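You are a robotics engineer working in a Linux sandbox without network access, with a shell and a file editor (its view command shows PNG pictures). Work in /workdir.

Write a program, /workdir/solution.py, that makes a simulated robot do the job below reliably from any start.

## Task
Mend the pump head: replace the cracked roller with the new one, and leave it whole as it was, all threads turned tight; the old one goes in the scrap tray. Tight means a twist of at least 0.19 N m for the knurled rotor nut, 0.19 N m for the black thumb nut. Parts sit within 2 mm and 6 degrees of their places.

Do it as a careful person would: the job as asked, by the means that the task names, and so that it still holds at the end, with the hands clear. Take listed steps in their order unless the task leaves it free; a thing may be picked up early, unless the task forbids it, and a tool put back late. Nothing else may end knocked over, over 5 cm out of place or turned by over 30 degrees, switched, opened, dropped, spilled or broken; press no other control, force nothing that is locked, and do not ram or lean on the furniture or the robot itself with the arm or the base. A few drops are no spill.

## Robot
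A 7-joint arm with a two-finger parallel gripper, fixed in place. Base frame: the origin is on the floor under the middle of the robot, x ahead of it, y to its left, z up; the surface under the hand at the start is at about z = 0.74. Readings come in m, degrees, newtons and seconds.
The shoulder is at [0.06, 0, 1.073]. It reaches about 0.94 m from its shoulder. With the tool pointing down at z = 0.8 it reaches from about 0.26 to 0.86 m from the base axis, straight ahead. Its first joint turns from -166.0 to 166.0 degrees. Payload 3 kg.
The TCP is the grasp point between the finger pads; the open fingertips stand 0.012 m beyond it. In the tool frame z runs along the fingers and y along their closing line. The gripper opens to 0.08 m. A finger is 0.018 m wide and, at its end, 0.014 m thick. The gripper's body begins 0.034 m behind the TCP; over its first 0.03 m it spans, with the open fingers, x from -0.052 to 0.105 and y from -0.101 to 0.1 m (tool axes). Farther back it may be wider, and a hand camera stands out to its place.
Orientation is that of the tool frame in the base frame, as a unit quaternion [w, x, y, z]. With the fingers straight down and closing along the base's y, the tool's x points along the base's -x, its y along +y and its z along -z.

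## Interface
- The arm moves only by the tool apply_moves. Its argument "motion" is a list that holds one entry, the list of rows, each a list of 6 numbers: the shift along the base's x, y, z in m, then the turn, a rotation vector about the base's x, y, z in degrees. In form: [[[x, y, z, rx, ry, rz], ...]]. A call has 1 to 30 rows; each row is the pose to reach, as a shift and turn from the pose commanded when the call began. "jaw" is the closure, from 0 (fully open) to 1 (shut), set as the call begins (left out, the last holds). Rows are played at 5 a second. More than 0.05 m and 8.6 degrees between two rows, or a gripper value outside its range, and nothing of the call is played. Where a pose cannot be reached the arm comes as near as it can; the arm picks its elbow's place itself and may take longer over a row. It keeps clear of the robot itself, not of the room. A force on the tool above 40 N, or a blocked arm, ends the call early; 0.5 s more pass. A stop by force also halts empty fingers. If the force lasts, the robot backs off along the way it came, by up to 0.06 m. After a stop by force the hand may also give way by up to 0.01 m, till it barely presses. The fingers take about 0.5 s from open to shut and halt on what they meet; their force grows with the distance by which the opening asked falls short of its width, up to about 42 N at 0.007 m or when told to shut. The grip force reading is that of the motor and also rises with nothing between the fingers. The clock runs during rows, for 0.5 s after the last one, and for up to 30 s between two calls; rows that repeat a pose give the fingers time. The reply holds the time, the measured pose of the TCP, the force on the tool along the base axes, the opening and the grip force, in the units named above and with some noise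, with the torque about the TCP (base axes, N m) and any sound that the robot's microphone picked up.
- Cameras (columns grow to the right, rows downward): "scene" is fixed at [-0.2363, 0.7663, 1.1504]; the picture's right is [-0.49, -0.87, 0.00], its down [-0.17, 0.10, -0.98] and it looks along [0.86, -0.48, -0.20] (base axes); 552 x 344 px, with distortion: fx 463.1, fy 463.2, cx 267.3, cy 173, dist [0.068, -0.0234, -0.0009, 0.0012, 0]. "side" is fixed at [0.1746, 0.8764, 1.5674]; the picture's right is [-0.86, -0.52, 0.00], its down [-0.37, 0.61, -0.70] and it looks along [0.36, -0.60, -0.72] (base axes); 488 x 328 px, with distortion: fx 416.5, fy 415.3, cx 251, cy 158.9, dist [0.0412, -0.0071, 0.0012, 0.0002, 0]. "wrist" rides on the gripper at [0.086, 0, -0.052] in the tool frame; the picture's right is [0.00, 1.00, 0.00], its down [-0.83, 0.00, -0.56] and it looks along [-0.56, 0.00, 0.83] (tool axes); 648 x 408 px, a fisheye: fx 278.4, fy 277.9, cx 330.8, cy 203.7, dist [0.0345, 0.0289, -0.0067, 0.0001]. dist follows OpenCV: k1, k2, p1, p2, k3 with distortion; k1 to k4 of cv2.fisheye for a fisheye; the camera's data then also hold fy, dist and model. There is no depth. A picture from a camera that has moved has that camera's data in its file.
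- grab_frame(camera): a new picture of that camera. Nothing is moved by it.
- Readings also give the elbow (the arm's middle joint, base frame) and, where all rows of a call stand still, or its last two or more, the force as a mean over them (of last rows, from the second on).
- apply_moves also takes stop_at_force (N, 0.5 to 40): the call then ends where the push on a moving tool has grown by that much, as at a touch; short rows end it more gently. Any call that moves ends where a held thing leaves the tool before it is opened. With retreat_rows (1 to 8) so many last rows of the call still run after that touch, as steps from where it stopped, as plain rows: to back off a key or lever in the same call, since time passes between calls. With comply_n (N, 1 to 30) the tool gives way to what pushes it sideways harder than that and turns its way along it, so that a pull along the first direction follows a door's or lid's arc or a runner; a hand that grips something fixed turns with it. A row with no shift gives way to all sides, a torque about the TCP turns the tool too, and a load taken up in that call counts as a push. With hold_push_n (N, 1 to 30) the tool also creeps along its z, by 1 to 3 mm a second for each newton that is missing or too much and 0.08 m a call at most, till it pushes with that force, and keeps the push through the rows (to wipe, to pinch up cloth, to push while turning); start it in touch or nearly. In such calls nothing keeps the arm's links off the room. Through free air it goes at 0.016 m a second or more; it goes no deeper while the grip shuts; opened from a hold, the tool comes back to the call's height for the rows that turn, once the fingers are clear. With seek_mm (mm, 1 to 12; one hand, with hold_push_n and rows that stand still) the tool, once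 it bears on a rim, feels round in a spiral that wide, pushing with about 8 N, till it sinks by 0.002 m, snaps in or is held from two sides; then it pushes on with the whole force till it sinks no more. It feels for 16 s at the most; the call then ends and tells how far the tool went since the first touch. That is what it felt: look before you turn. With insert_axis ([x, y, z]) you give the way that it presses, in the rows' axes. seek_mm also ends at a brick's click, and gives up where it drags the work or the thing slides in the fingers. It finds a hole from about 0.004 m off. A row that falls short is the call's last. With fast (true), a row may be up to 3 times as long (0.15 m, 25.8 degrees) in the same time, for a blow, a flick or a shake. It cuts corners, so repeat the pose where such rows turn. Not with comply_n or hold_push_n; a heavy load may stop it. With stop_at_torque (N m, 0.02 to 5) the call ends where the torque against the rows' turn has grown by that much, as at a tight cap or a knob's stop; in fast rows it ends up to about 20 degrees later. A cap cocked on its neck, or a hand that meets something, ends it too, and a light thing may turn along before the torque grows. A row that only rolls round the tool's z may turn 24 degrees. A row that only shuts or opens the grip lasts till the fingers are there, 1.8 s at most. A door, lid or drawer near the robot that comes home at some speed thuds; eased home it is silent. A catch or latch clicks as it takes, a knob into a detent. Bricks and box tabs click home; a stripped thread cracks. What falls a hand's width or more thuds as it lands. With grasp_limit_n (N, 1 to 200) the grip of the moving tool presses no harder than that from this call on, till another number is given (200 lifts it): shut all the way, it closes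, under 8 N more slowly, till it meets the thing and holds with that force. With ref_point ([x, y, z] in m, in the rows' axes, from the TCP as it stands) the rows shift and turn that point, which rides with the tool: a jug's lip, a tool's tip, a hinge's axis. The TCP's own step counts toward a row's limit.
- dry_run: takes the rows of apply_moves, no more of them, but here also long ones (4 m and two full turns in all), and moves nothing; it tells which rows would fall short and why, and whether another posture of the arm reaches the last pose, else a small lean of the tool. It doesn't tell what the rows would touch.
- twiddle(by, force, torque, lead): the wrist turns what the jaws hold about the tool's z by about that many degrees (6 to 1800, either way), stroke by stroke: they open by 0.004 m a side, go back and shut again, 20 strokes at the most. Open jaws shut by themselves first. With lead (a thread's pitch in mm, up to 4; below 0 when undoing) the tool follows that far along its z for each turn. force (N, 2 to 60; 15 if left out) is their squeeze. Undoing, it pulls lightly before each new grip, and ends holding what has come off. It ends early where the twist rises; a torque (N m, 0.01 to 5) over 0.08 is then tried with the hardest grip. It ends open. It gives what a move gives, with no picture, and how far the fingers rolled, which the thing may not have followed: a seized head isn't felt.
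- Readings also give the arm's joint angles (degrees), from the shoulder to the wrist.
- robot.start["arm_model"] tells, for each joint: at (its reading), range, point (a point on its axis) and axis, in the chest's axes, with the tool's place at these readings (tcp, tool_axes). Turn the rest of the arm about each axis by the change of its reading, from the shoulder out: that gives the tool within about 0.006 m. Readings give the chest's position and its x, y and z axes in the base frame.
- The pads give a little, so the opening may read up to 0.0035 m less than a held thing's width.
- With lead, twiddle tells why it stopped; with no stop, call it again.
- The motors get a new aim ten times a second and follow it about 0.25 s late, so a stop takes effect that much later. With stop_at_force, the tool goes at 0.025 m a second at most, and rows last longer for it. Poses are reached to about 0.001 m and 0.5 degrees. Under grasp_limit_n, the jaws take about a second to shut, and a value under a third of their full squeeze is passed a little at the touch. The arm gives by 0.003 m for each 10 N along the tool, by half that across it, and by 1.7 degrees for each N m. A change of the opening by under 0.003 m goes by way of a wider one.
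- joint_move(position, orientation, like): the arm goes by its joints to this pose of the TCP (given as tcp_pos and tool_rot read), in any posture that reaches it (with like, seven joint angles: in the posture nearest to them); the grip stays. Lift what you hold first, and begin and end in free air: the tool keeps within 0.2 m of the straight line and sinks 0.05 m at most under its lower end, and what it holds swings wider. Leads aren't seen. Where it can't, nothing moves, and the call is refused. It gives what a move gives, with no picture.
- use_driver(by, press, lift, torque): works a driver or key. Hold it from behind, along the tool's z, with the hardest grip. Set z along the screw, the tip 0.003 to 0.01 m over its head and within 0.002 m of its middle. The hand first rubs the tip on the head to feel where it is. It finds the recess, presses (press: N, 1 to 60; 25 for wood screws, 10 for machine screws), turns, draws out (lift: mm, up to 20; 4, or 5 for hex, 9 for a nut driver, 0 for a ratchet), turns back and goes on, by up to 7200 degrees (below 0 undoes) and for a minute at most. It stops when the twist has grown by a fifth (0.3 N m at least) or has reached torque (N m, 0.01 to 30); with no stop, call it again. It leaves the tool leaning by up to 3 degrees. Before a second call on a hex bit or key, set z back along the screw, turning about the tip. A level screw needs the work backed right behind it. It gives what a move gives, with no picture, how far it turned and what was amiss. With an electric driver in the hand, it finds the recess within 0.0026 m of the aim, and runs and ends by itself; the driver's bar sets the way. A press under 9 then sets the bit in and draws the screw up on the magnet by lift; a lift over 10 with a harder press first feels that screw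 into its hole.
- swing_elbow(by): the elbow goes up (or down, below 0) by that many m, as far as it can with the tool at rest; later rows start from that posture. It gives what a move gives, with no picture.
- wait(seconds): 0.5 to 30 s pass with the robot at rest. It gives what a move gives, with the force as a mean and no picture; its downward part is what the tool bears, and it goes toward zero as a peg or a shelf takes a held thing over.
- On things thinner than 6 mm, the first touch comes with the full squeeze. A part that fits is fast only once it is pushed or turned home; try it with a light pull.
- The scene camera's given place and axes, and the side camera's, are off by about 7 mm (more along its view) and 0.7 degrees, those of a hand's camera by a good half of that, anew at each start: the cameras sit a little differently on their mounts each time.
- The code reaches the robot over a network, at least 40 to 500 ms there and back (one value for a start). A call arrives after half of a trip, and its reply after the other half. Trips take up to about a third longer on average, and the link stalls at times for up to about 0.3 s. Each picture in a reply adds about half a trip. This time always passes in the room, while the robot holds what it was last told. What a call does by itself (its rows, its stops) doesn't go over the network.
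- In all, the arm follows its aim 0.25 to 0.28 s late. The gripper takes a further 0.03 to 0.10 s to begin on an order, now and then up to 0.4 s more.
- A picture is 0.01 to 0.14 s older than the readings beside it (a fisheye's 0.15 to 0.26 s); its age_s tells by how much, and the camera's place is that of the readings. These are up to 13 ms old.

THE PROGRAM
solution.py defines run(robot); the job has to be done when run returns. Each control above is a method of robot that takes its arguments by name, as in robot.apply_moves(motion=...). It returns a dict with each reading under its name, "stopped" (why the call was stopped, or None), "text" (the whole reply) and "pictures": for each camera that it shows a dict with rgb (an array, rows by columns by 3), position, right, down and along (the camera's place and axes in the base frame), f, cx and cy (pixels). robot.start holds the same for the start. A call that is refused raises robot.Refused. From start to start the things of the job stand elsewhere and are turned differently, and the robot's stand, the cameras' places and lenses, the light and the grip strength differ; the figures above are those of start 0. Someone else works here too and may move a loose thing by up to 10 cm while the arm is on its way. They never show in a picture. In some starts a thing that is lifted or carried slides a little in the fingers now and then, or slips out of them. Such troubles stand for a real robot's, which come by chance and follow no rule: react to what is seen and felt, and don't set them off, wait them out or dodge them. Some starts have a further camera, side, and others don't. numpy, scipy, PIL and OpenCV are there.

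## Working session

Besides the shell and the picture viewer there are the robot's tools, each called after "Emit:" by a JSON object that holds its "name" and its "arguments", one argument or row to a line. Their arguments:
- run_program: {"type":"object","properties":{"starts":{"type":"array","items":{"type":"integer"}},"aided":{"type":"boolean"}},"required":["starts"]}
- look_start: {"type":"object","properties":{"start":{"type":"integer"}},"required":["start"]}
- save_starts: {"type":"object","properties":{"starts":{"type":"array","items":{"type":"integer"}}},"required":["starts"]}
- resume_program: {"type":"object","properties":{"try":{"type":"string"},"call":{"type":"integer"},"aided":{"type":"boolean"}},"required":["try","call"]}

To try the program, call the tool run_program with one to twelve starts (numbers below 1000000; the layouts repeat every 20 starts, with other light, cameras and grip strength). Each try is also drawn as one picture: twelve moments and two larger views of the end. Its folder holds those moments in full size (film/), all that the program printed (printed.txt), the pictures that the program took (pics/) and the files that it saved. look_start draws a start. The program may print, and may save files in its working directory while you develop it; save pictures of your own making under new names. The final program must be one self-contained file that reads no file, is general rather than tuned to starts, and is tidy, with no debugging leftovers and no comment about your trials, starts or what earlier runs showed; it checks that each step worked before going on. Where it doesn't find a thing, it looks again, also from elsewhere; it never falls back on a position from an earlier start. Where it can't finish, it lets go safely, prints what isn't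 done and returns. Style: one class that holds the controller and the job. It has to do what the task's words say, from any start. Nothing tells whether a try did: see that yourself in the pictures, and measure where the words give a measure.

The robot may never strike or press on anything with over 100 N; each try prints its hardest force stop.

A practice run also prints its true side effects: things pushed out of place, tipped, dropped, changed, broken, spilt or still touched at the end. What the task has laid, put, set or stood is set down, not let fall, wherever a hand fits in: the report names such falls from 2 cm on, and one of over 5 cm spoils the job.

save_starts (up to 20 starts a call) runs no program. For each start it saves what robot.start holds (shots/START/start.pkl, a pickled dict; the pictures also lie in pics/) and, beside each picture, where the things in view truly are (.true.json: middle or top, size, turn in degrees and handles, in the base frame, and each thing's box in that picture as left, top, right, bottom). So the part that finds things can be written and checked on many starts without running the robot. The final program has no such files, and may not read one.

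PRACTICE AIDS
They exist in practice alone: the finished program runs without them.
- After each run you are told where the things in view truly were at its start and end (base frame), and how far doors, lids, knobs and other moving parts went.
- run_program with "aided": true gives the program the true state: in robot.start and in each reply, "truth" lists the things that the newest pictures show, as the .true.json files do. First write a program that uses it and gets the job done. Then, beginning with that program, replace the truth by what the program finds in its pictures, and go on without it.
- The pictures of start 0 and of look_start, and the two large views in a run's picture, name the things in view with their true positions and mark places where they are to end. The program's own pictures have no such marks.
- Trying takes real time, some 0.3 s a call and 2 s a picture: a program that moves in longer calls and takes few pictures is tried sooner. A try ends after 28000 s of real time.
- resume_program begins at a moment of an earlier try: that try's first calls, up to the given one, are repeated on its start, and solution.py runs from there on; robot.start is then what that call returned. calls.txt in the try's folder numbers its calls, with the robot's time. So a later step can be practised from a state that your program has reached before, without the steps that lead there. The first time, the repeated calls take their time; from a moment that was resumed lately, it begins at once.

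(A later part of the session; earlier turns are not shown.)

```bash
cd /workdir && for r in 150 155 164 165 166; do echo "== $r"; p=$(grep -oE '! remove RuntimeError\(.the [a-z ]+ is lost' runs/033_start$r/log.txt | sed -E 's/.*the (.*) is lost/\1/'); n=$(grep "X DROP $p" runs/033_start$r/log.txt | tail -1 | awk '{print $1}'); awk -v n=$n '$1>=n' runs/033_start$r/log.txt | grep -E 'DROP|T (approach|find)|< (fetch|feel|stance|find_on|find_by|grasp|stand_up|recognise)|TOUCH|passed|! remove' | sed -E 's/ +/ /g' | cut -c1-120 | awk '{print} /! remove/{exit}' | head -26; done
```

```text
== 150
 469 756.2 X DROP rotor plate [ 18. -33.2 195.7]
 480 773.5 < feel rotor plate = None cpu 0.1
 489 782.6 < recognise = None cpu 0.3
 489 782.6 < find_on_pump rotor plate = [561.2 367.9 816.2] cpu 0.9
 489 782.6 T find_on_pump rotor plate [ 16.5 -40.5 77. ] err [ 2.2 -6.1 -13.8] tilt 18
 489 782.6 < stance rotor plate = (404.81, 0) cpu 0.1
 496 803.4 . apply 17 {'stop_at_force': 3} [ 16. -41. 107.1] j7=-184 F=[-1.4 -0.6 1.4] Mz=0.0 w=37.2 r 10: TOUCH 
 497 804.3 < fetch rotor plate = False cpu 0.2
 508 819.5 < recognise = None cpu 0.3
 508 819.5 < find_on_pump rotor plate = [560.1 369. 816.2] cpu 0.8
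 508 819.5 T find_on_pump rotor plate [ 15. -40.5 77. ] err [ 1.1 -6. -12.8] tilt 18
 508 819.5 < stance rotor plate = (614.81, -30) cpu 0.1
 514 835.3 . apply 17 {'stop_at_force': 3} [ 15.3 -39.9 114. ] j7=-99 F=[-0.2 0.3 -0.1] Mz=0.02 w=37.2 r 7: TOUCH 
 515 836.4 < fetch rotor plate = False cpu 0.1
 525 847.3 < recognise = None cpu 0.2
 525 847.3 < find_on_pump rotor plate = [560.1 369. 816.2] cpu 0.8
 525 847.3 T find_on_pump rotor plate [ 15. -40.5 77. ] err [ 1.1 -6. -12.8] tilt 18
 525 847.3 < stance rotor plate = (404.81, 15) cpu 0.1
 532 867.7 . apply 17 {'stop_at_force': 3} [ 15.4 -39.7 105.7] j7=-193 F=[-0.1 -0.1 0.8] Mz=-0.02 w=37.2 r 10: TOUCH 
 533 868.6 < fetch rotor plate = False cpu 0.1
 544 883.7 < recognise = None cpu 0.2
 544 883.7 < find_on_pump rotor plate = [558. 369. 816.2] cpu 0.9
 544 883.7 T find_on_pump rotor plate [ 13.5 -42. 77. ] err [ 0. -6. -12.8] tilt 17
 544 883.7 < stance rotor plate = (584.81, -15) cpu 0.1
 550 900.4 . apply 17 {'stop_at_force': 3} [ 13.7 -41.8 105.2] j7=-32 F=[0.3 0.1 1.2] Mz=0.0 w=37.2 r 10: TOUCH 
 551 901.4 < fetch rotor plate = False cpu 0.2
== 155
 205 355.9 X DROP spacer [-25.8 -62.8 180.4]
 217 373.4 < feel spacer = None cpu 0.0
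 226 383.0 < find_on_pump spacer = None cpu 0.5
 232 389.2 < recognise = None cpu 0.2
 265 438.1 < find_by_pump spacer = None cpu 0.1
 271 443.8 < recognise = None cpu 0.2
 292 473.9 ! remove RuntimeError('the spacer is lost or lies where the fingers cannot get at it')
== 164
 419 803.9 X DROP rotor plate [ 35.8 -56.7 183.6]
 430 823.8 < feel rotor plate = None cpu 0.0
 439 834.8 < find_on_pump rotor plate = None cpu 0.6
 472 883.1 < find_by_pump rotor plate = None cpu 0.1
 496 916.5 ! remove RuntimeError('the rotor plate is lost or lies where the fingers cannot get at it')
== 165
 554 945.2 X DROP cracked roller [ 58.6 -19.3 214.6]
 564 966.3 < feel cracked roller = None cpu 0.1
 573 976.9 < find_on_pump cracked roller = None cpu 0.7
 579 983.1 < recognise = (lying, [631.9 267.1 739.2 442.6]) cpu 0.2
 579 983.1 < stance cracked roller = (615.26, 0) cpu 0.1
 586 996.9 < recognise = None cpu 0.4
 586 996.9 < recognise = None cpu 0.2
 593 1008.1 < recognise = None cpu 0.3
 599 1016.1 < recognise = None cpu 0.3
 608 1027.0 < recognise = None cpu 0.3
 614 1035.3 < recognise = None cpu 0.3
 620 1045.7 < recognise = None cpu 0.4
 629 1059.4 < recognise = None cpu 0.3
 641 1072.7 < find_by_pump cracked roller = None cpu 0.2
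 647 1078.3 < recognise = (lying, [631.9 267. 739.2 443.4]) cpu 0.3
 647 1078.3 < stance cracked roller = (615.26, 0) cpu 0.1
 652 1089.3 < recognise = None cpu 0.6
 652 1089.3 < recognise = None cpu 0.3
 659 1101.1 < recognise = None cpu 0.2
 665 1109.1 < recognise = None cpu 0.3
 674 1120.0 < recognise = None cpu 0.3
 680 1128.3 < recognise = None cpu 0.3
 686 1138.6 < recognise = None cpu 0.4
 695 1152.3 < recognise = None cpu 0.5
 698 1156.2 ! remove RuntimeError('the cracked roller is lost or lies where the fingers cannot get at it')
== 166
 381 675.4 X DROP rotor plate [ 1.6 -6.2 179.6]
 392 694.0 < feel rotor plate = None cpu 0.1
 401 704.4 < recognise = None cpu 0.2
 401 704.4 < find_on_pump rotor plate = [578.9 347.8 816.2] cpu 0.9
 401 704.4 T find_on_pump rotor plate [ -7.5 -43.5 77. ] err [ 6.9 -0.2 -6.8] tilt 168
 401 704.4 < stance rotor plate = (569.61, -15) cpu 0.1
 407 721.8 . apply 17 {'stop_at_force': 3} [ -8.1 -42.9 108.2] j7=3 F=[0. 0. 0.3] Mz=0.01 w=36.8 r 9: TOUCH 
 408 722.9 < fetch rotor plate = False cpu 0.2
 418 734.9 < recognise = None cpu 0.2
 418 734.9 < find_on_pump rotor plate = [578.9 347.8 816.2] cpu 0.8
 418 734.9 T find_on_pump rotor plate [ -7.5 -43.5 77. ] err [ 5.9 -0.2 -6.8] tilt 168
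 418 734.9 < stance rotor plate = (389.61, 15) cpu 0.1
 425 756.0 . apply 17 {'stop_at_force': 3} [ -7.6 -43.4 107.9] j7=-169 F=[ 0. 0.1 -0.1] Mz=-0.04 w=36.8 r 9: TOUCH 
 426 757.1 < fetch rotor plate = False cpu 0.2
 437 773.5 < recognise = None cpu 0.3
 437 773.5 < find_on_pump rotor plate = [577.8 344.6 819.2] cpu 0.9
 437 773.5 T find_on_pump rotor plate [ -6. -46.5 80. ] err [ 7.8 -3.4 -1.8] tilt 176
 437 773.5 < stance rotor plate = (599.61, -15) cpu 0.1
 443 791.3 . apply 16 {'stop_at_force': 3} [ -5.9 -46.4 104.8] j7=-51 F=[ 1.5 -1. 1.4] Mz=0.04 w=36.8 r 10: TOUCH 
 444 792.4 < fetch rotor plate = False cpu 0.2
 454 804.1 < recognise = None cpu 0.2
 454 804.1 < find_on_pump rotor plate = [577.8 344.6 816.2] cpu 0.9
 454 804.1 T find_on_pump rotor plate [ -6. -46.5 77. ] err [ 7.8 -3.4 -4.8] tilt 176
 454 804.1 < stance rotor plate = (554.61, -30) cpu 0.1
 460 821.2 . apply 17 {'stop_at_force': 3} [ -6.6 -46.7 112.7] j7=31 F=[-0.4 -0.2 0.2] Mz=0.0 w=36.8 r 7: TOUCH 
 461 822.4 < fetch rotor plate = False cpu 0.2
```

```bash
cd /workdir && ls && wc -l pump.py && grep -n "def " pump.py && cat mkt.sh mkdev.sh && cat ed.py
```

```text
__pycache__
base0.py
cal0.py
dev.py
dr.py
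drop1.py
ed.py
ins.py
lg.sh
lib.py
mkdev.sh
mkt.sh
mos.py
mv.sh
off.py
old
pics
pump.py
rec.sh
runs
shots
solution.py
start0
t.py
tmp
tq.py
v1.py
vis.py
1284 pump.py
43:    def __init__(self, robot):
61:    def place(pose, points):
67:    def local(cls, pose, points):
72:    def nearest(angle, to, period=360):
76:    def ring(u, v, radius, low, high, count=40, arc=(0, 360)):
83:    def box(u, v, half_u, half_v, low, high, corner, count=6):
93:    def disc(cls, *bands):
98:    def describe_pump(self):
132:    def describe_parts(self):
138:        def part(name, seat, spot, fallen=(), base=np.zeros((0, 6)), **shape):
147:        def bore(radius, height):
150:        def turned(rows, yaw):
154:        def lying(radius, length, channel):
165:        def nut(marks, hole, flank, channel):
172:        def roller(channel):
176:        def star(low):
222:    def prepare(self, name, picture):
228:    def look(self):
233:    def camera(self, view):
239:    def project(self, view, points):
264:    def sample(self, view, image, points):
270:    def grid(self, pose, half, step):
274:    def match(self, view, marks, channel, floor, centre, reach, step, yaws=(0,)):
296:    def peaks(scores, poses, least, apart=30, most=12):
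305:    def edges(self, view, outline, channel, pose, reach):
325:    def fit(self, views, model, pose, free, reaches=(6, 4, 2, 2), calibrate=False):
333:        def misfit(values):
348:    def bare_table(self, view, pose):
360:    def read(self, reply):
373:    def pause(self):
376:    def play(self, rows, opening=None, **options):
391:    def attitude(yaw, lean=0, side=0):
395:    def split(self, rot):
403:    def homeward(self, point):
408:    def go(self, path, rot=None, step=35, **options):
419:        def attitude_at(share):
440:    def lower(self, z, step=5, force=4):
444:    def rise(self):
451:    def untwist(self):
468:    def travel(self, point, rot, height=CARRY, **options):
483:    def carry(self, point, rot):
497:    def view_from(self, u, v, height=CARRY):
505:    def view_over(self, pose):
510:    def wide_views(self):
514:    def align(self, point, tolerance=0.8, attempts=3):
526:    def turn_wrist(self, roll, pace=23.5, **options):
534:    def set_jaws(self, opening):
539:    def on_pump(self, seat):
542:    def obstacles(self, part):
549:    def awkwardness(self, part, point, opening, shunned=()):
563:        def room(points):
568:        def cost(yaw, lean):
587:    def stance(self, part, point, yaws, leans=(0,), shunned=(), opening=None, detour=lambda yaw: False):
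593:    def leaning_yaw(self, part, foot, yaws, shunned):
598:    def free_spot(self, part):
617:    def find_pump(self):
640:    def calibrate(self, guess):
657:    def pump_unmoved(self):
662:    def track_pump(self):
677:    def find_leaflet(self):
684:    def labels(self, view, centre, reach):
689:    def find_tray(self):
691:        def guesses():
704:    def taken(self, part, point):
709:    def candidates(self, view, part, postures, centre, reach, least=0.66):
711:        def possible(pose):
725:    def recognise(self, views, postures, pose):
734:    def sightings(self, part, postures):
740:        def guesses():
757:    def photograph(self):
761:    def change(self, pair, points):
769:    def find_on_pump(self, part):
789:    def find_by_pump(self, part):
801:    def find_rotor_angle(self):
815:    def find_cracked_roller(self):
833:    def grips(self, part):
837:    def grasp(self, part, point, rot):
852:    def hold(self, part, pose, lean=0):
858:    def tool_for(self, part, pose, yaw):
863:    def release(self, part):
867:    def seat_yaw(self, part):
875:    def askew(self, part, twist):
879:    def feel(self, part):
893:    def take_off(self, part, raised=0):
916:    def regrip(self, part, turns_out, roll):
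931:    def unscrew(self, part, turns):
945:    def screw_on(self, part):
959:    def tighten(self):
969:    def pinned(self):
977:    def bring_over_seat(self, part):
988:    def insert(self, part):
1017:    def put_down(self, point):
1026:    def park(self, yaw=None):
1044:    def discard(self):
1061:    def fetch(self, part, middle, yaws, shunned):
1085:    def stand_up(self, part, posture, shunned):
1107:    def turn_over(self, part, posture, shunned):
1126:    def approach(self, part, postures, shunned):
1129:            def detour(yaw):
1156:    def pick_up(self, part, postures):
1177:    def retrieve(self, part):
1193:    def remove(self, part):
1209:    def scrap(self, part):
1218:    def install(self, part):
1243:    def survey(self):
1253:    def withdraw(self):
1263:    def run(self):
1283:def run(robot):
#!/bin/bash
# solution.py = the program + a test body from stdin (job j)
cd /workdir
python3 - "$1" "$2" "$(cat)" <<'PY'
import sys,textwrap
s=open('pump.py').read()
i=s.index('def run(robot):')
open('solution.py','w').write(s[:i]+'def run(robot):\n    import sys,traceback; sys.path.insert(0,"/workdir"); import dev\n    j=dev.resume(PumpHeadRepair,robot,"%s",%s)\n    try:\n%s\n    except Exception: traceback.print_exc()\n'%(sys.argv[1],sys.argv[2],textwrap.indent(sys.argv[3],' '*8)))
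PY
#!/bin/bash
# solution.py = the program + the logging wrapper; $1: extra arguments of dev.run
cd /workdir
python3 - "$1" <<'PY'
import sys
s=open('pump.py').read()
i=s.index('def run(robot):')
open('solution.py','w').write(s[:i]+'def run(robot):\n    import sys; sys.path.insert(0,"/workdir"); import dev\n    dev.run(PumpHeadRepair,robot,%s)\n'%sys.argv[1])
PY
import re
class E:
    def __init__(s,f='/workdir/pump.py'): s.f=f; s.s=open(f).read()
    def rep(s,a,b,n=1):
        assert s.s.count(a)==n,(s.s.count(a),a); s.s=s.s.replace(a,b)
    def span(s,name):
        m=re.search(r'^(    @\w+\n)?    def '+name+r'\(',s.s,re.M); assert m,name
        e=re.compile(r'^(    @\w+\n    def |    def |    # ---|def )',re.M).search(s.s,m.end()); return m.start(),e.start()
    def fn(s,name,text):
        a,b=s.span(name); s.s=s.s[:a]+(text.strip('\n')+'\n\n' if text.strip() else '')+s.s[b:]
    def after(s,name,text):
        a,b=s.span(name); s.s=s.s[:b]+text.strip('\n')+'\n\n'+s.s[b:]
    def save(s): compile(s.s,s.f,'exec'); open(s.f,'w').write(s.s)
```

```bash
cd /workdir && sed -n 1,440p pump.py
```

```text
"""Replace the cracked roller of the pump head.

Lengths are in mm and angles in degrees. A pose is (x, y, z, yaw) of the middle
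of a thing's foot. The pump's frame has its origin under the rotor, u along the
line of the two posts and v toward the back.
"""
from itertools import chain
from types import SimpleNamespace

import cv2
import numpy as np
from scipy import ndimage
from scipy.optimize import least_squares
from scipy.spatial.transform import Rotation


class PumpHeadRepair:
    # Colour channels, as weights on red, green and blue.
    LIGHT = np.array([1, 1, 1]) / 3
    DARK = -LIGHT
    RED = np.array([1, -0.5, -0.5])
    TEAL = -RED
    BLUE = np.array([-1.0, 0, 1])
    YELLOW = np.array([0.5, 0.5, -1])
    ORANGE = np.array([1, -1.2, 0.2])

    UP = np.array([0, 0, 1.0])
    TABLE = 740            # nominal height, refined from the pictures
    CARRY = 215            # TCP height over the table that clears the pump
    HIGH = 330             # TCP height for wide views
    STRETCH = 770          # the longest comfortable distance from the shoulder to the wrist
    SPAN = (-480, 420)     # how far the hand works to the left and to the right of the pump
    FINGERTIP = 12.3       # beyond the TCP
    ROLL_RANGE = (-200, 100)
    YAWS = np.arange(0, 360, 15)
    LEANS = (50, -35)      # the farthest that the hand can lean, either way, with its fingertips on the table
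    THREAD = 6.5           # turns, of 1 mm each, from a nut's seat to the end of its thread
    TIGHT = 0.29           # N m, with a margin over the 0.19 asked
    POST, STUD_TOP, SHAFT_TOP, PIN_TOP, PIN_CIRCLE = 69, 172.5, 132.7, 111.5, 26
    OPEN_TABLE = (260, -200)
    WIDE_VIEWS = ((0, -240), (200, -220), (180, -20), (0, -20), (-200, -20), (-240, -220))

    def __init__(self, robot):
        self.robot = robot
        self.held = None
        self.read(robot.start)
        self.aim, self.aim_rot, self.tilt = self.tcp, self.rot, np.zeros(3)
        self.shoulder = 1000 * np.add(robot.start["chest position"], robot.start["arm_model"]["point"][0])
        self.mount = np.zeros(6)
        self.pump = None
        self.tray = None
        self.leaflet = None
        self.first_views = []
        self.before = []
        self.describe_pump()
        self.describe_parts()

    # ---------------------------------------------------------------- shapes

    @staticmethod
    def place(pose, points):
        """Points of a thing's frame in the base frame."""
        c, s = np.cos(np.radians(pose[3])), np.sin(np.radians(pose[3]))
        return np.asarray(points, float) @ np.array([[c, s, 0], [-s, c, 0], [0, 0, 1]]) + pose[:3]

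    @classmethod
    def local(cls, pose, points):
        """Points of the base frame in a thing's frame."""
        return cls.place([0, 0, 0, -pose[3]], np.asarray(points, float) - pose[:3])

    @staticmethod
    def nearest(angle, to, period=360):
        return to + (angle - to + period / 2) % period - period / 2

    @staticmethod
    def ring(u, v, radius, low, high, count=40, arc=(0, 360)):
        """Outline of an upright cylinder: rows of point, outward normal, bottom and top."""
        angles = np.radians(np.linspace(*arc, count, endpoint=False))
        return np.array([[u + radius * c, v + radius * s, c, s, low, high]
                         for c, s in zip(np.cos(angles), np.sin(angles))])

    @staticmethod
    def box(u, v, half_u, half_v, low, high, corner, count=6):
        """Outline of the straight sides of an upright box, without its corners."""
        rows = []
        for sign in (-1, 1):
            for t in np.linspace(-1, 1, count):
                rows.append([u + sign * half_u, v + t * (half_v - corner), sign, 0, low, high])
                rows.append([u + t * (half_u - corner), v + sign * half_v, 0, sign, low, high])
        return np.array(rows)

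    @classmethod
    def disc(cls, *bands):
        """Marks (point and expected shade) on circles given as radius, count, height, shade."""
        return np.array([(u, v, height, shade) for radius, count, height, shade in bands
                         for u, v in cls.ring(0, 0, radius, 0, 0, count)[:, :2]])

    def describe_pump(self):
        """The look and the solid shape of the pump, the scrap tray's label and the leaflet."""
        both = (-1, 1)
        clamps = np.vstack([self.box(37 * s, -57, 8, 7, 74, 90, 1.5) for s in both])
        race = self.ring(0, 0, 55, 76, 90, 48, (-20, 205))
        heads = [self.ring(self.POST * s, 0, 12.8, 166, 174) for s in both] + [self.ring(0, 0, 11.7, 156.3, 169.5)]
        self.body_outline = [(np.vstack([clamps, race]), self.DARK)]
        self.heads_outline = [(np.vstack(heads), self.DARK)]

        marks = [(37 * s, -57, 84, 0) for s in both] * 2
        marks += [(u, v, 90, 0) for u, v in self.ring(0, 0, 50, 0, 0, 6, (-15, 237))[:, :2]]
        marks += [(78 * s, v, 74, 1) for s in both for v in (-64, -36, 62)]
        marks += [(u, -64, 74, 1) for u in (-62, -15, 0, 15, 62)] + [(50 * s, 64, 74, 1) for s in both]
        marks += [(u, -74, 50, 0) for u in (-60, -20, 20, 60)]
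        marks += [(112 * s, v, 0, 0.55) for s in both for v in (-60, 0)] + [(u, -115, 0, 0.55) for u in (-60, 0, 60)]
        self.body_marks = np.array(marks, float)
        self.pump_marks = np.array(marks + [(u, 0, 167, 0) for u in (-self.POST, 0, self.POST)] * 3, float)

        solids = [self.box(0, 0, 89, 74, 0, 74, 0, 24), clamps, race, self.ring(0, 0, 4, 0, self.SHAFT_TOP, 8)]
        solids += [self.ring(self.POST * s, 0, radius, 0, top, 16)
                   for s in both for radius, top in ((12, 148), (3, self.STUD_TOP))]
        self.pump_solid = np.vstack(solids)[:, [0, 1, 5]]

        label = [(u, 7 * s, 4, 1) for u in (-21, -7, 7, 21) for s in both]
        label += [(u, 17 * s, 4, 0) for u in (-30, -10, 10, 30) for s in both]
        self.label_marks = np.array(label + [(34 * r, 6 * s, 4, 0) for r in both for s in both], float)
        self.tray_solid = self.box(0, 0, 57, 42, 0, 22, 0, 14)[:, [0, 1, 5]]

        sheet = [(u, 0.47 * h, h, 1) for u in range(-200, 201, 40) for h in (6, 22)]
        sheet += [(u, v, 0, 0) for u in range(-200, 201, 40) for v in (-7, -16)]
        sheet += [(u * s, 0.47 * h, h, u < 210) for s in both for h in (22, 50, 80, 110) for u in (202, 220)]
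        self.leaflet_marks = np.array(sheet, float)
        self.leaflet_solid = np.array([(u, 0.47 * h, h) for u in range(-210, 211, 14) for h in range(0, 271, 10)])

    def describe_parts(self):
        """Each part: its measures, its seat in the pump's frame and how it shows in a picture.

        The part stands for its own upright posture. The postures of a fallen part also give the height of
        its middle before each of the quarter turns that stand it up.
        """
        def part(name, seat, spot, fallen=(), base=np.zeros((0, 6)), **shape):
            usual = dict(period=None, lying=False, thread=False, floor=0.15, room=(42, 30), wrist_floor=0)
            new = SimpleNamespace(name=name, seat=np.array([*seat, 0.0]), spot=spot, pose=None, home=None, yaw=None,
                                  **{**usual, **shape})
            new.solid = np.vstack([self.ring(0, 0, new.width / 2, 0, new.top, 12), base])[:, [0, 1, 5]]
            new.radius = np.hypot(*new.solid.T[:2]).max()
            new.postures = [new, *fallen]
            return new

        def bore(radius, height):
            return self.ring(0, 0, radius, height, height, 20), self.DARK

        def turned(rows, yaw):
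            pose = [0, 0, 0, yaw]
            return np.c_[self.place(pose, rows[:, :3])[:, :2], self.place(pose, rows[:, 2:5])[:, :2], rows[:, 4:]]

        def lying(radius, length, channel):
            spread, both = np.linspace(-1, 1, 7), (-1, 1)
            marks = [(0.3 * length * a, 0.55 * radius * b, 1.85 * radius, 1) for a in spread[::3] for b in spread[::3]]
            marks += [(0.4 * length * a, (radius + 5) * s, radius, 0) for a in spread[::3] for s in both]
            marks += [((length / 2 + 6) * s, 0.7 * radius * b, radius, 0) for b in spread[::3] for s in both]
            sides = [(0.4 * length * a, radius * s, 0, s, 0.73 * radius, 1.27 * radius) for a in spread for s in both]
            ends = [(length / 2 * s, radius * np.sin(a), s, 0, radius * (1 - np.cos(a)), radius * (1 + np.cos(a)))
                    for a in 0.7 * spread for s in both]
            return SimpleNamespace(marks=np.array(marks), outline=[(np.array(sides + ends), channel)],
                                   period=180, lying=True, middles=(radius,))

        def nut(marks, hole, flank, channel):
            upright, inverted = ([(self.ring(0, 0, 12.8, top - flank, top), channel), bore(hole, 13)]
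                                 for top in (13, 8))
            fallen = [SimpleNamespace(marks=marks, outline=inverted, period=None, lying=False, middles=(4, 12.8)),
                      lying(12.8, 9, channel)]
            return dict(width=25.6, top=13, thread=True, marks=marks, outline=upright, fallen=fallen)

        def roller(channel):
            return dict(width=22, top=26, grip=28, entry=self.PIN_TOP, fallen=[lying(10.9, 26, channel)],
                        outline=[(self.ring(0, 0, 10.9, 0, 26), channel), bore(3.2, 26)])

        def star(low):
            arm, high = self.box(25, 0, 9, 7, low, low + 5, 3), low + 5
            arms = np.vstack([turned(arm[arm[:, 2] >= 0], yaw) for yaw in (0, 120, 240)])
            marks = self.disc((9, 6, 17, 1), (19, 3, high, 1), (31, 3, high, 1), (31, 3, high, 1), (42, 12, high, 0))
            return dict(top=17, grip=20, period=120, lying=False, marks=marks,
                        outline=[(arms, self.RED), (self.ring(0, 0, 4.4, 17, 17, 24), self.TEAL)])

        self.thumb_nuts = [part(
            "thumb nut", (self.POST * s, 0, 161), (35 * s, -245), grip=16, entry=self.STUD_TOP, channel=self.DARK,
            floor=0.1, **nut(self.disc((1, 2, 13, 2.5), (6, 8, 13, 1), (10, 12, 13, 1), (19, 16, 9, 0)),
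                             hole=3.2, flank=8, channel=self.DARK)
        ) for s in (-1, 1)]
        self.spacers = [part(
            "spacer", (self.POST * s, 0, 153), (140 + 35 * s, -245), width=16, top=8, grip=15, entry=self.STUD_TOP,
            channel=self.BLUE, marks=self.disc((5.8, 12, 8, 1), (14, 16, 4, 0)),
            outline=[(self.ring(0, 0, 8, 0, 8), self.BLUE), bore(3.2, 8)], fallen=[lying(8, 8, self.BLUE)]
        ) for s in (-1, 1)]
        self.new_roller = part(
            "new roller", (0, 0, 78), (110, -175), channel=self.LIGHT + self.YELLOW, floor=0.05, **roller(None),
            marks=self.disc((0, 1, 26, -0.5), (1.5, 4, 26, -0.5), (6, 8, 26, 1), (8.5, 10, 26, 1), (14, 14, 26, 0)))
        self.old_roller = part(
            "cracked roller", (0, 0, 78), (110, -175), channel=self.ORANGE, floor=0.025, **roller(self.YELLOW),
            marks=self.disc((7.5, 12, 26, 1), (21, 16, 13, 0)))
        self.rotor_nut = part(
            "rotor nut", (0, 0, 121.5), (-45, -175), grip=18, entry=self.SHAFT_TOP, wrist_floor=142.5,
            channel=self.LIGHT + 2 * self.YELLOW, floor=0.05,
            **nut(self.disc((0, 1, 13, -0.5), (2.2, 6, 13, -0.5), (7, 10, 13, 1), (10, 12, 13, 1), (16, 14, 13, 0)),
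                  hole=4.2, flank=0, channel=None))

        self.plate = part(
            "rotor plate", (0, 0, 104.5), (40, -175), width=26, entry=self.SHAFT_TOP, room=(50, 48),
            channel=self.RED, base=self.ring(0, 0, 34, 0, 5, 12), fallen=[SimpleNamespace(width=14, **star(12))],
            **star(0))

        inside, outside = self.box(0, 0, 76, 48, 0, 3, 14, 5), self.box(0, 0, 91, 63, 0, 3, 28, 5)
        self.cover = part(
            "cover", (0, 0, 148), (-185, -215), width=23.4, top=22, grip=19.5, entry=self.STUD_TOP, period=180,
            room=(100, 70), channel=self.TEAL, floor=0.02, base=self.box(0, 0, 83, 55, 0, 5, 5, 14),
            marks=np.array([(u, v, 3, shade) for rows, shade in ((inside, 1), (outside, 0)) for u, v in rows[:, :2]]),
            outline=[(self.box(0, 0, 83, 55, 0, 5, 22, 12), 2 * self.TEAL + self.DARK / 2),
                     (self.ring(0, 0, 11.7, 8.3, 21.5, 60), self.DARK)])
        self.parts = [*self.thumb_nuts, *self.spacers, self.cover, self.rotor_nut, self.plate,
                      self.old_roller, self.new_roller]

    # ---------------------------------------------------------------- seeing

    def prepare(self, name, picture):
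        rgb = np.asarray(picture["rgb"], np.float32)
        axes = np.array([picture["right"], picture["down"], picture["along"]], float).T
        return dict(picture, rgb=rgb, log=np.log(rgb + 12), on_hand=name == "wrist", gap=self.gap, pump=self.pump,
                    axes=Rotation.from_matrix(axes).as_matrix(), eye=1000 * np.array(picture["position"], float))

    def look(self):
        """A picture of the hand camera, once the arm has come to rest."""
        self.pause()
        return self.prepare("wrist", self.robot.grab_frame(camera="wrist")["pictures"]["wrist"])

    def camera(self, view):
        if not view["on_hand"]:
            return view["eye"], view["axes"]
        return (view["eye"] + view["axes"] @ self.mount[:3],
                view["axes"] @ Rotation.from_rotvec(self.mount[3:], degrees=True).as_matrix())

    def project(self, view, points):
        """Pixels of points, and whether each is in the picture and clear of the hand."""
        eye, axes = self.camera(view)
        x, y, z = np.moveaxis((points - eye) @ axes, -1, 0)
        k = view.get("dist", [0] * 5)
        if view.get("model") == "fisheye":
            radius = np.hypot(x, y) + 1e-9
            angle = np.arctan2(radius, z)
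            scale = angle * np.polyval([*k[::-1], 1], angle ** 2) / radius
            a, b, seen = x * scale, y * scale, angle < 1.05
        else:
            x, y = x / np.maximum(z, 1), y / np.maximum(z, 1)
            square = x * x + y * y
            scale = np.polyval([k[4], k[1], k[0], 1], square)
            a = x * scale + 2 * k[2] * x * y + k[3] * (square + 2 * x * x)
            b = y * scale + 2 * k[3] * x * y + k[2] * (square + 2 * y * y)
            seen = (z > 1) & (square < 1)
        column, row = view["f"] * a + view["cx"], view.get("fy", view["f"]) * b + view["cy"]
        height, width = view["rgb"].shape[:2]
        seen &= (column > 2) & (column < width - 3) & (row > 2) & (row < height - 3)
        if view["on_hand"]:
            past_pad = abs(a) - view["gap"] / 200
            seen &= (b < 0.55) & ((b < 0.26) | (past_pad < -0.04) | (past_pad > b - 0.08))
        return np.stack([column, row], -1), seen

    def sample(self, view, image, points):
        pixels, seen = self.project(view, points)
        values = cv2.remap(image, pixels.astype(np.float32), None, cv2.INTER_LINEAR)
        values[~seen] = np.nan
        return values

    def grid(self, pose, half, step):
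        u, v = np.meshgrid(*[step * np.arange(-half, half + 1)] * 2)
        return self.place(pose, np.stack([u, v, 0 * u], -1))

    def match(self, view, marks, channel, floor, centre, reach, step, yaws=(0,)):
        """Correlate marks with the picture for each foot place round centre: scores and their poses."""
        half, pad = int(reach / step), int(np.hypot(marks[:, 0], marks[:, 1]).max() / step) + 1
        grid = self.grid([*centre[:3], 0], half + pad, step)
        image = cv2.GaussianBlur((view["log"] @ channel).astype(np.float32), (0, 0), 0.7)
        layers = {h: self.sample(view, image, grid + h * self.UP) for h in set(marks[:, 2])}
        wanted = ((marks[:, 3] - marks[:, 3].mean()) / marks[:, 3].std() / len(marks)).astype(np.float32)
        size = 2 * half + 1
        best, best_yaw = np.zeros((size, size)), np.zeros((size, size))
        for yaw in yaws:
            shifts = pad + np.round(self.place([0, 0, 0, yaw], marks[:, :3]) / step).astype(int)
            stack = np.stack([layers[h][j:j + size, i:i + size] for (i, j, _), h in zip(shifts, marks[:, 2])])
            seen = np.isfinite(stack)
            stack[~seen] = 0
            count = seen.sum(0, dtype=np.float32) + 1e-6
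            stack = (stack - stack.sum(0) / count) * seen
            score = np.tensordot(wanted, stack, 1) / np.sqrt((stack ** 2).sum(0) / count + floor ** 2)
            better = score > best
            best[better], best_yaw[better] = score[better], yaw
        return best, np.dstack([grid[pad:-pad, pad:-pad], best_yaw])

    @staticmethod
    def peaks(scores, poses, least, apart=30, most=12):
        """The best poses that score at least so much, best first."""
        scores, found = scores.copy(), []
        while scores.max() >= least and len(found) < most:
            pose = poses[np.unravel_index(scores.argmax(), scores.shape)]
            scores[np.linalg.norm(poses[..., :2] - pose[:2], axis=-1) < apart] = 0
            found.append(pose.copy())
        return found

    def edges(self, view, outline, channel, pose, reach):
        """The picture's edges within reach pixels of an outline, and how much of the outline is in view."""
        normals = self.place([0, 0, 0, pose[3]], outline[:, 2:5] * [1, 1, 0])
        points = self.place(pose, outline[:, [0, 1, 5]])
        facing = ((self.camera(view)[0] - points) * normals).sum(1) > 0
        heights = np.where(facing, outline[:, 4], outline[:, 5])
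        points[:, 2] = pose[2] + heights
        pixels, seen = self.project(view, points)
        tangent = self.project(view, points + 0.1 * np.cross(self.UP, normals))[0] - pixels
        across = tangent[:, ::-1] * [1, -1] / np.linalg.norm(tangent, axis=1)[:, None]
        across *= np.sign(((self.project(view, points + 0.1 * normals)[0] - pixels) * across).sum(1))[:, None]
        steps = np.arange(-reach - 3, reach + 3.1, 0.25)
        probes = (pixels[:, None] + steps[:, None] * across[:, None]).astype(np.float32)
        profile = cv2.remap(view["rgb"], probes, None, cv2.INTER_CUBIC, borderMode=cv2.BORDER_REPLICATE)
        drop = -4 * ndimage.gaussian_filter1d(profile, 2.8, axis=1, order=1)[:, 12:-12]
        drop = np.linalg.norm(drop, axis=2) / 1.7 if channel is None else drop @ channel
        peak = drop.argmax(1)
        found = seen & (drop.max(1) > 1.5) & (peak > 0) & (peak < drop.shape[1] - 1)
        return np.c_[outline[:, :4], heights, pixels + steps[12 + peak, None] * across, across][found], seen.sum()

    def fit(self, views, model, pose, free, reaches=(6, 4, 2, 2), calibrate=False):
        """Fit outlines to edges by the free entries of pose, and by the camera's mount when calibrating.

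        Gives the pose and the share of the outlines that lies on edges.
        """
        state = np.r_[pose, 0.0, self.mount]
        free = [*free, 4, *(range(5, 11) if calibrate else ())]

        def misfit(values):
            state[free] = values
            self.mount = state[5:].copy()
            gaps = []
            for view, e, _ in seen:
                points = self.place(state, np.c_[e[:, :2] + state[4] * e[:, 2:4], e[:, 4]])
                gaps.append(((self.project(view, points)[0] - e[:, 5:7]) * e[:, 7:]).sum(1))
            return np.concatenate([*gaps, 0.05 * (values - start), 3 * state[4:5]])

        for reach in reaches:
            seen = [(view, *self.edges(view, *piece, state[:4], reach)) for view in views for piece in model]
            start = state[free]
            gaps = misfit(least_squares(misfit, start, loss="cauchy", f_scale=reach / 5).x)[:-len(free) - 1]
        return state[:4], (abs(gaps) < 0.8).sum() / max(sum(count for *_, count in seen), 20)

    def bare_table(self, view, pose):
        """Which cells of a 2 mm grid round pose belong to the largest plain stretch of table."""
        grid = self.grid(pose, 170, 2)
        flat = self.sample(view, cv2.GaussianBlur(view["log"], (0, 0), 0.8), grid)
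        flat = np.dstack([0.55 * flat @ self.LIGHT, flat @ self.RED, flat @ self.BLUE])
        slope = np.hypot(*(ndimage.gaussian_filter(flat, (0.8, 0.8, 0), order=order, truncate=2.5)
                           for order in ((1, 0, 0), (0, 1, 0))))
        patches, _ = ndimage.label(ndimage.binary_opening(slope.max(2) < 0.02, iterations=2))
        return patches == np.bincount(patches.ravel(), minlength=2)[1:].argmax() + 1, grid

    # ---------------------------------------------------------------- moving

    def read(self, reply):
        """Take in the readings. Raises InterruptedError if the held part has left the fingers."""
        self.reply = reply
        self.tcp = 1000 * np.array(reply["tcp_pos"], float)
        self.rot = Rotation.from_quat(np.roll(reply["tool_rot"], -1))
        self.gap = 1000 * reply["grip_width"]
        self.roll = reply["joint angles"][6]
        if self.held and self.gap < 4:
            part, self.held = self.held, None
            part.pose = np.r_[self.tcp[:2], self.pump[2:]]
            self.aim, self.aim_rot = self.tcp, self.rot
            raise InterruptedError(f"the {part.name} slipped out of the fingers")

    def pause(self):
        self.read(self.robot.wait(seconds=0.6))

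    def play(self, rows, opening=None, **options):
        """Play rows and keep track of the commanded pose. Gives the reason of a stop, or None."""
        rows = np.array(rows, float)
        if opening is not None:
            options["jaw"] = 1 - opening / 80
        self.read(self.robot.apply_moves(motion=[(rows * [1e-3, 1e-3, 1e-3, 1, 1, 1]).tolist()], **options))
        lag = (Rotation.from_rotvec(rows[-1, 3:], degrees=True) * self.aim_rot * self.rot.inv()).as_rotvec(degrees=True)
        short = self.aim + rows[-1, :3] - self.tcp
        if self.reply["stopped"]:
            lag, short = lag * (abs(lag) < 0.5), short * (abs(short) < 1)
        self.aim = self.tcp + np.clip(short, -1, 1)
        self.aim_rot = Rotation.from_rotvec(np.clip(lag, -0.4, 0.4), degrees=True) * self.rot
        return self.reply["stopped"]

    @staticmethod
    def attitude(yaw, lean=0, side=0):
        """The tool pointing down with its camera toward yaw, leant about its y and x axes."""
        return Rotation.from_euler("ZXY", [yaw, 180, lean], degrees=True) * Rotation.from_euler("x", side, degrees=True)

    def split(self, rot):
        """An attitude as the yaw of the upright tool and a tilt about a level axis."""
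        axis = rot.apply(self.UP)
        tilt = np.cross(axis, self.UP)
        tilt *= np.degrees(np.arccos(np.clip(-axis[2], -1, 1))) / max(np.linalg.norm(tilt), 1e-9)
        x, y, _ = (Rotation.from_rotvec(-tilt, degrees=True) * rot).apply([1, 0, 0])
        return np.degrees(np.arctan2(y, x)), tilt

    def homeward(self, point):
        """The yaw from point toward the shoulder; the wrist's roll is zero at that yaw."""
        x, y = self.shoulder[:2] - point[:2]
        return np.degrees(np.arctan2(y, x))

    def go(self, path, rot=None, step=35, **options):
        """Move straight to a point, or along several, turning the way that keeps the wrist within its range."""
        path = np.vstack([self.aim, path])
        lengths = np.r_[0, np.cumsum(np.linalg.norm(np.diff(path, axis=0), axis=1) + 1e-9)]
        yaw, tilt = self.split(self.aim_rot)
        yaw, turn = self.nearest(yaw, self.homeward(path[0]) - self.roll), 0
        if rot is not None:
            home = self.nearest(self.homeward(path[-1]), self.homeward(path[0]))
            goal_yaw, self.tilt = self.split(rot)
            turn = self.nearest(goal_yaw, home - np.mean(self.ROLL_RANGE)) - yaw

        def attitude_at(share):
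            return (Rotation.from_rotvec(tilt + share * (self.tilt - tilt), degrees=True)
                    * self.attitude(yaw + share * turn))

        swing = max(10 * np.degrees((attitude_at(share + 0.1) * attitude_at(share).inv()).magnitude())
                    for share in np.arange(10) / 10)
        count = int(max(lengths[-1] / step, swing / 8)) + 1
        shares = np.r_[np.arange(1, count + 1) / count, 1]
        size = 20 if swing > 160 else 29
        for first in range(0, count, size):
            rows = []
            for share in shares[first:first + size + 1]:
                point = [np.interp(share * lengths[-1], lengths, axis) for axis in path.T]
                rows.append(np.r_[point - self.aim, (attitude_at(share) * self.aim_rot.inv()).as_rotvec(degrees=True)])
            if np.linalg.norm(rows[0][:3]) > 45 or np.linalg.norm(rows[0][3:]) > 8.5:
                return "the pose is out of reach"
            stop = self.play(rows, **options)
            if stop:
                return stop
        return None

    def lower(self, z, step=5, force=4):
```

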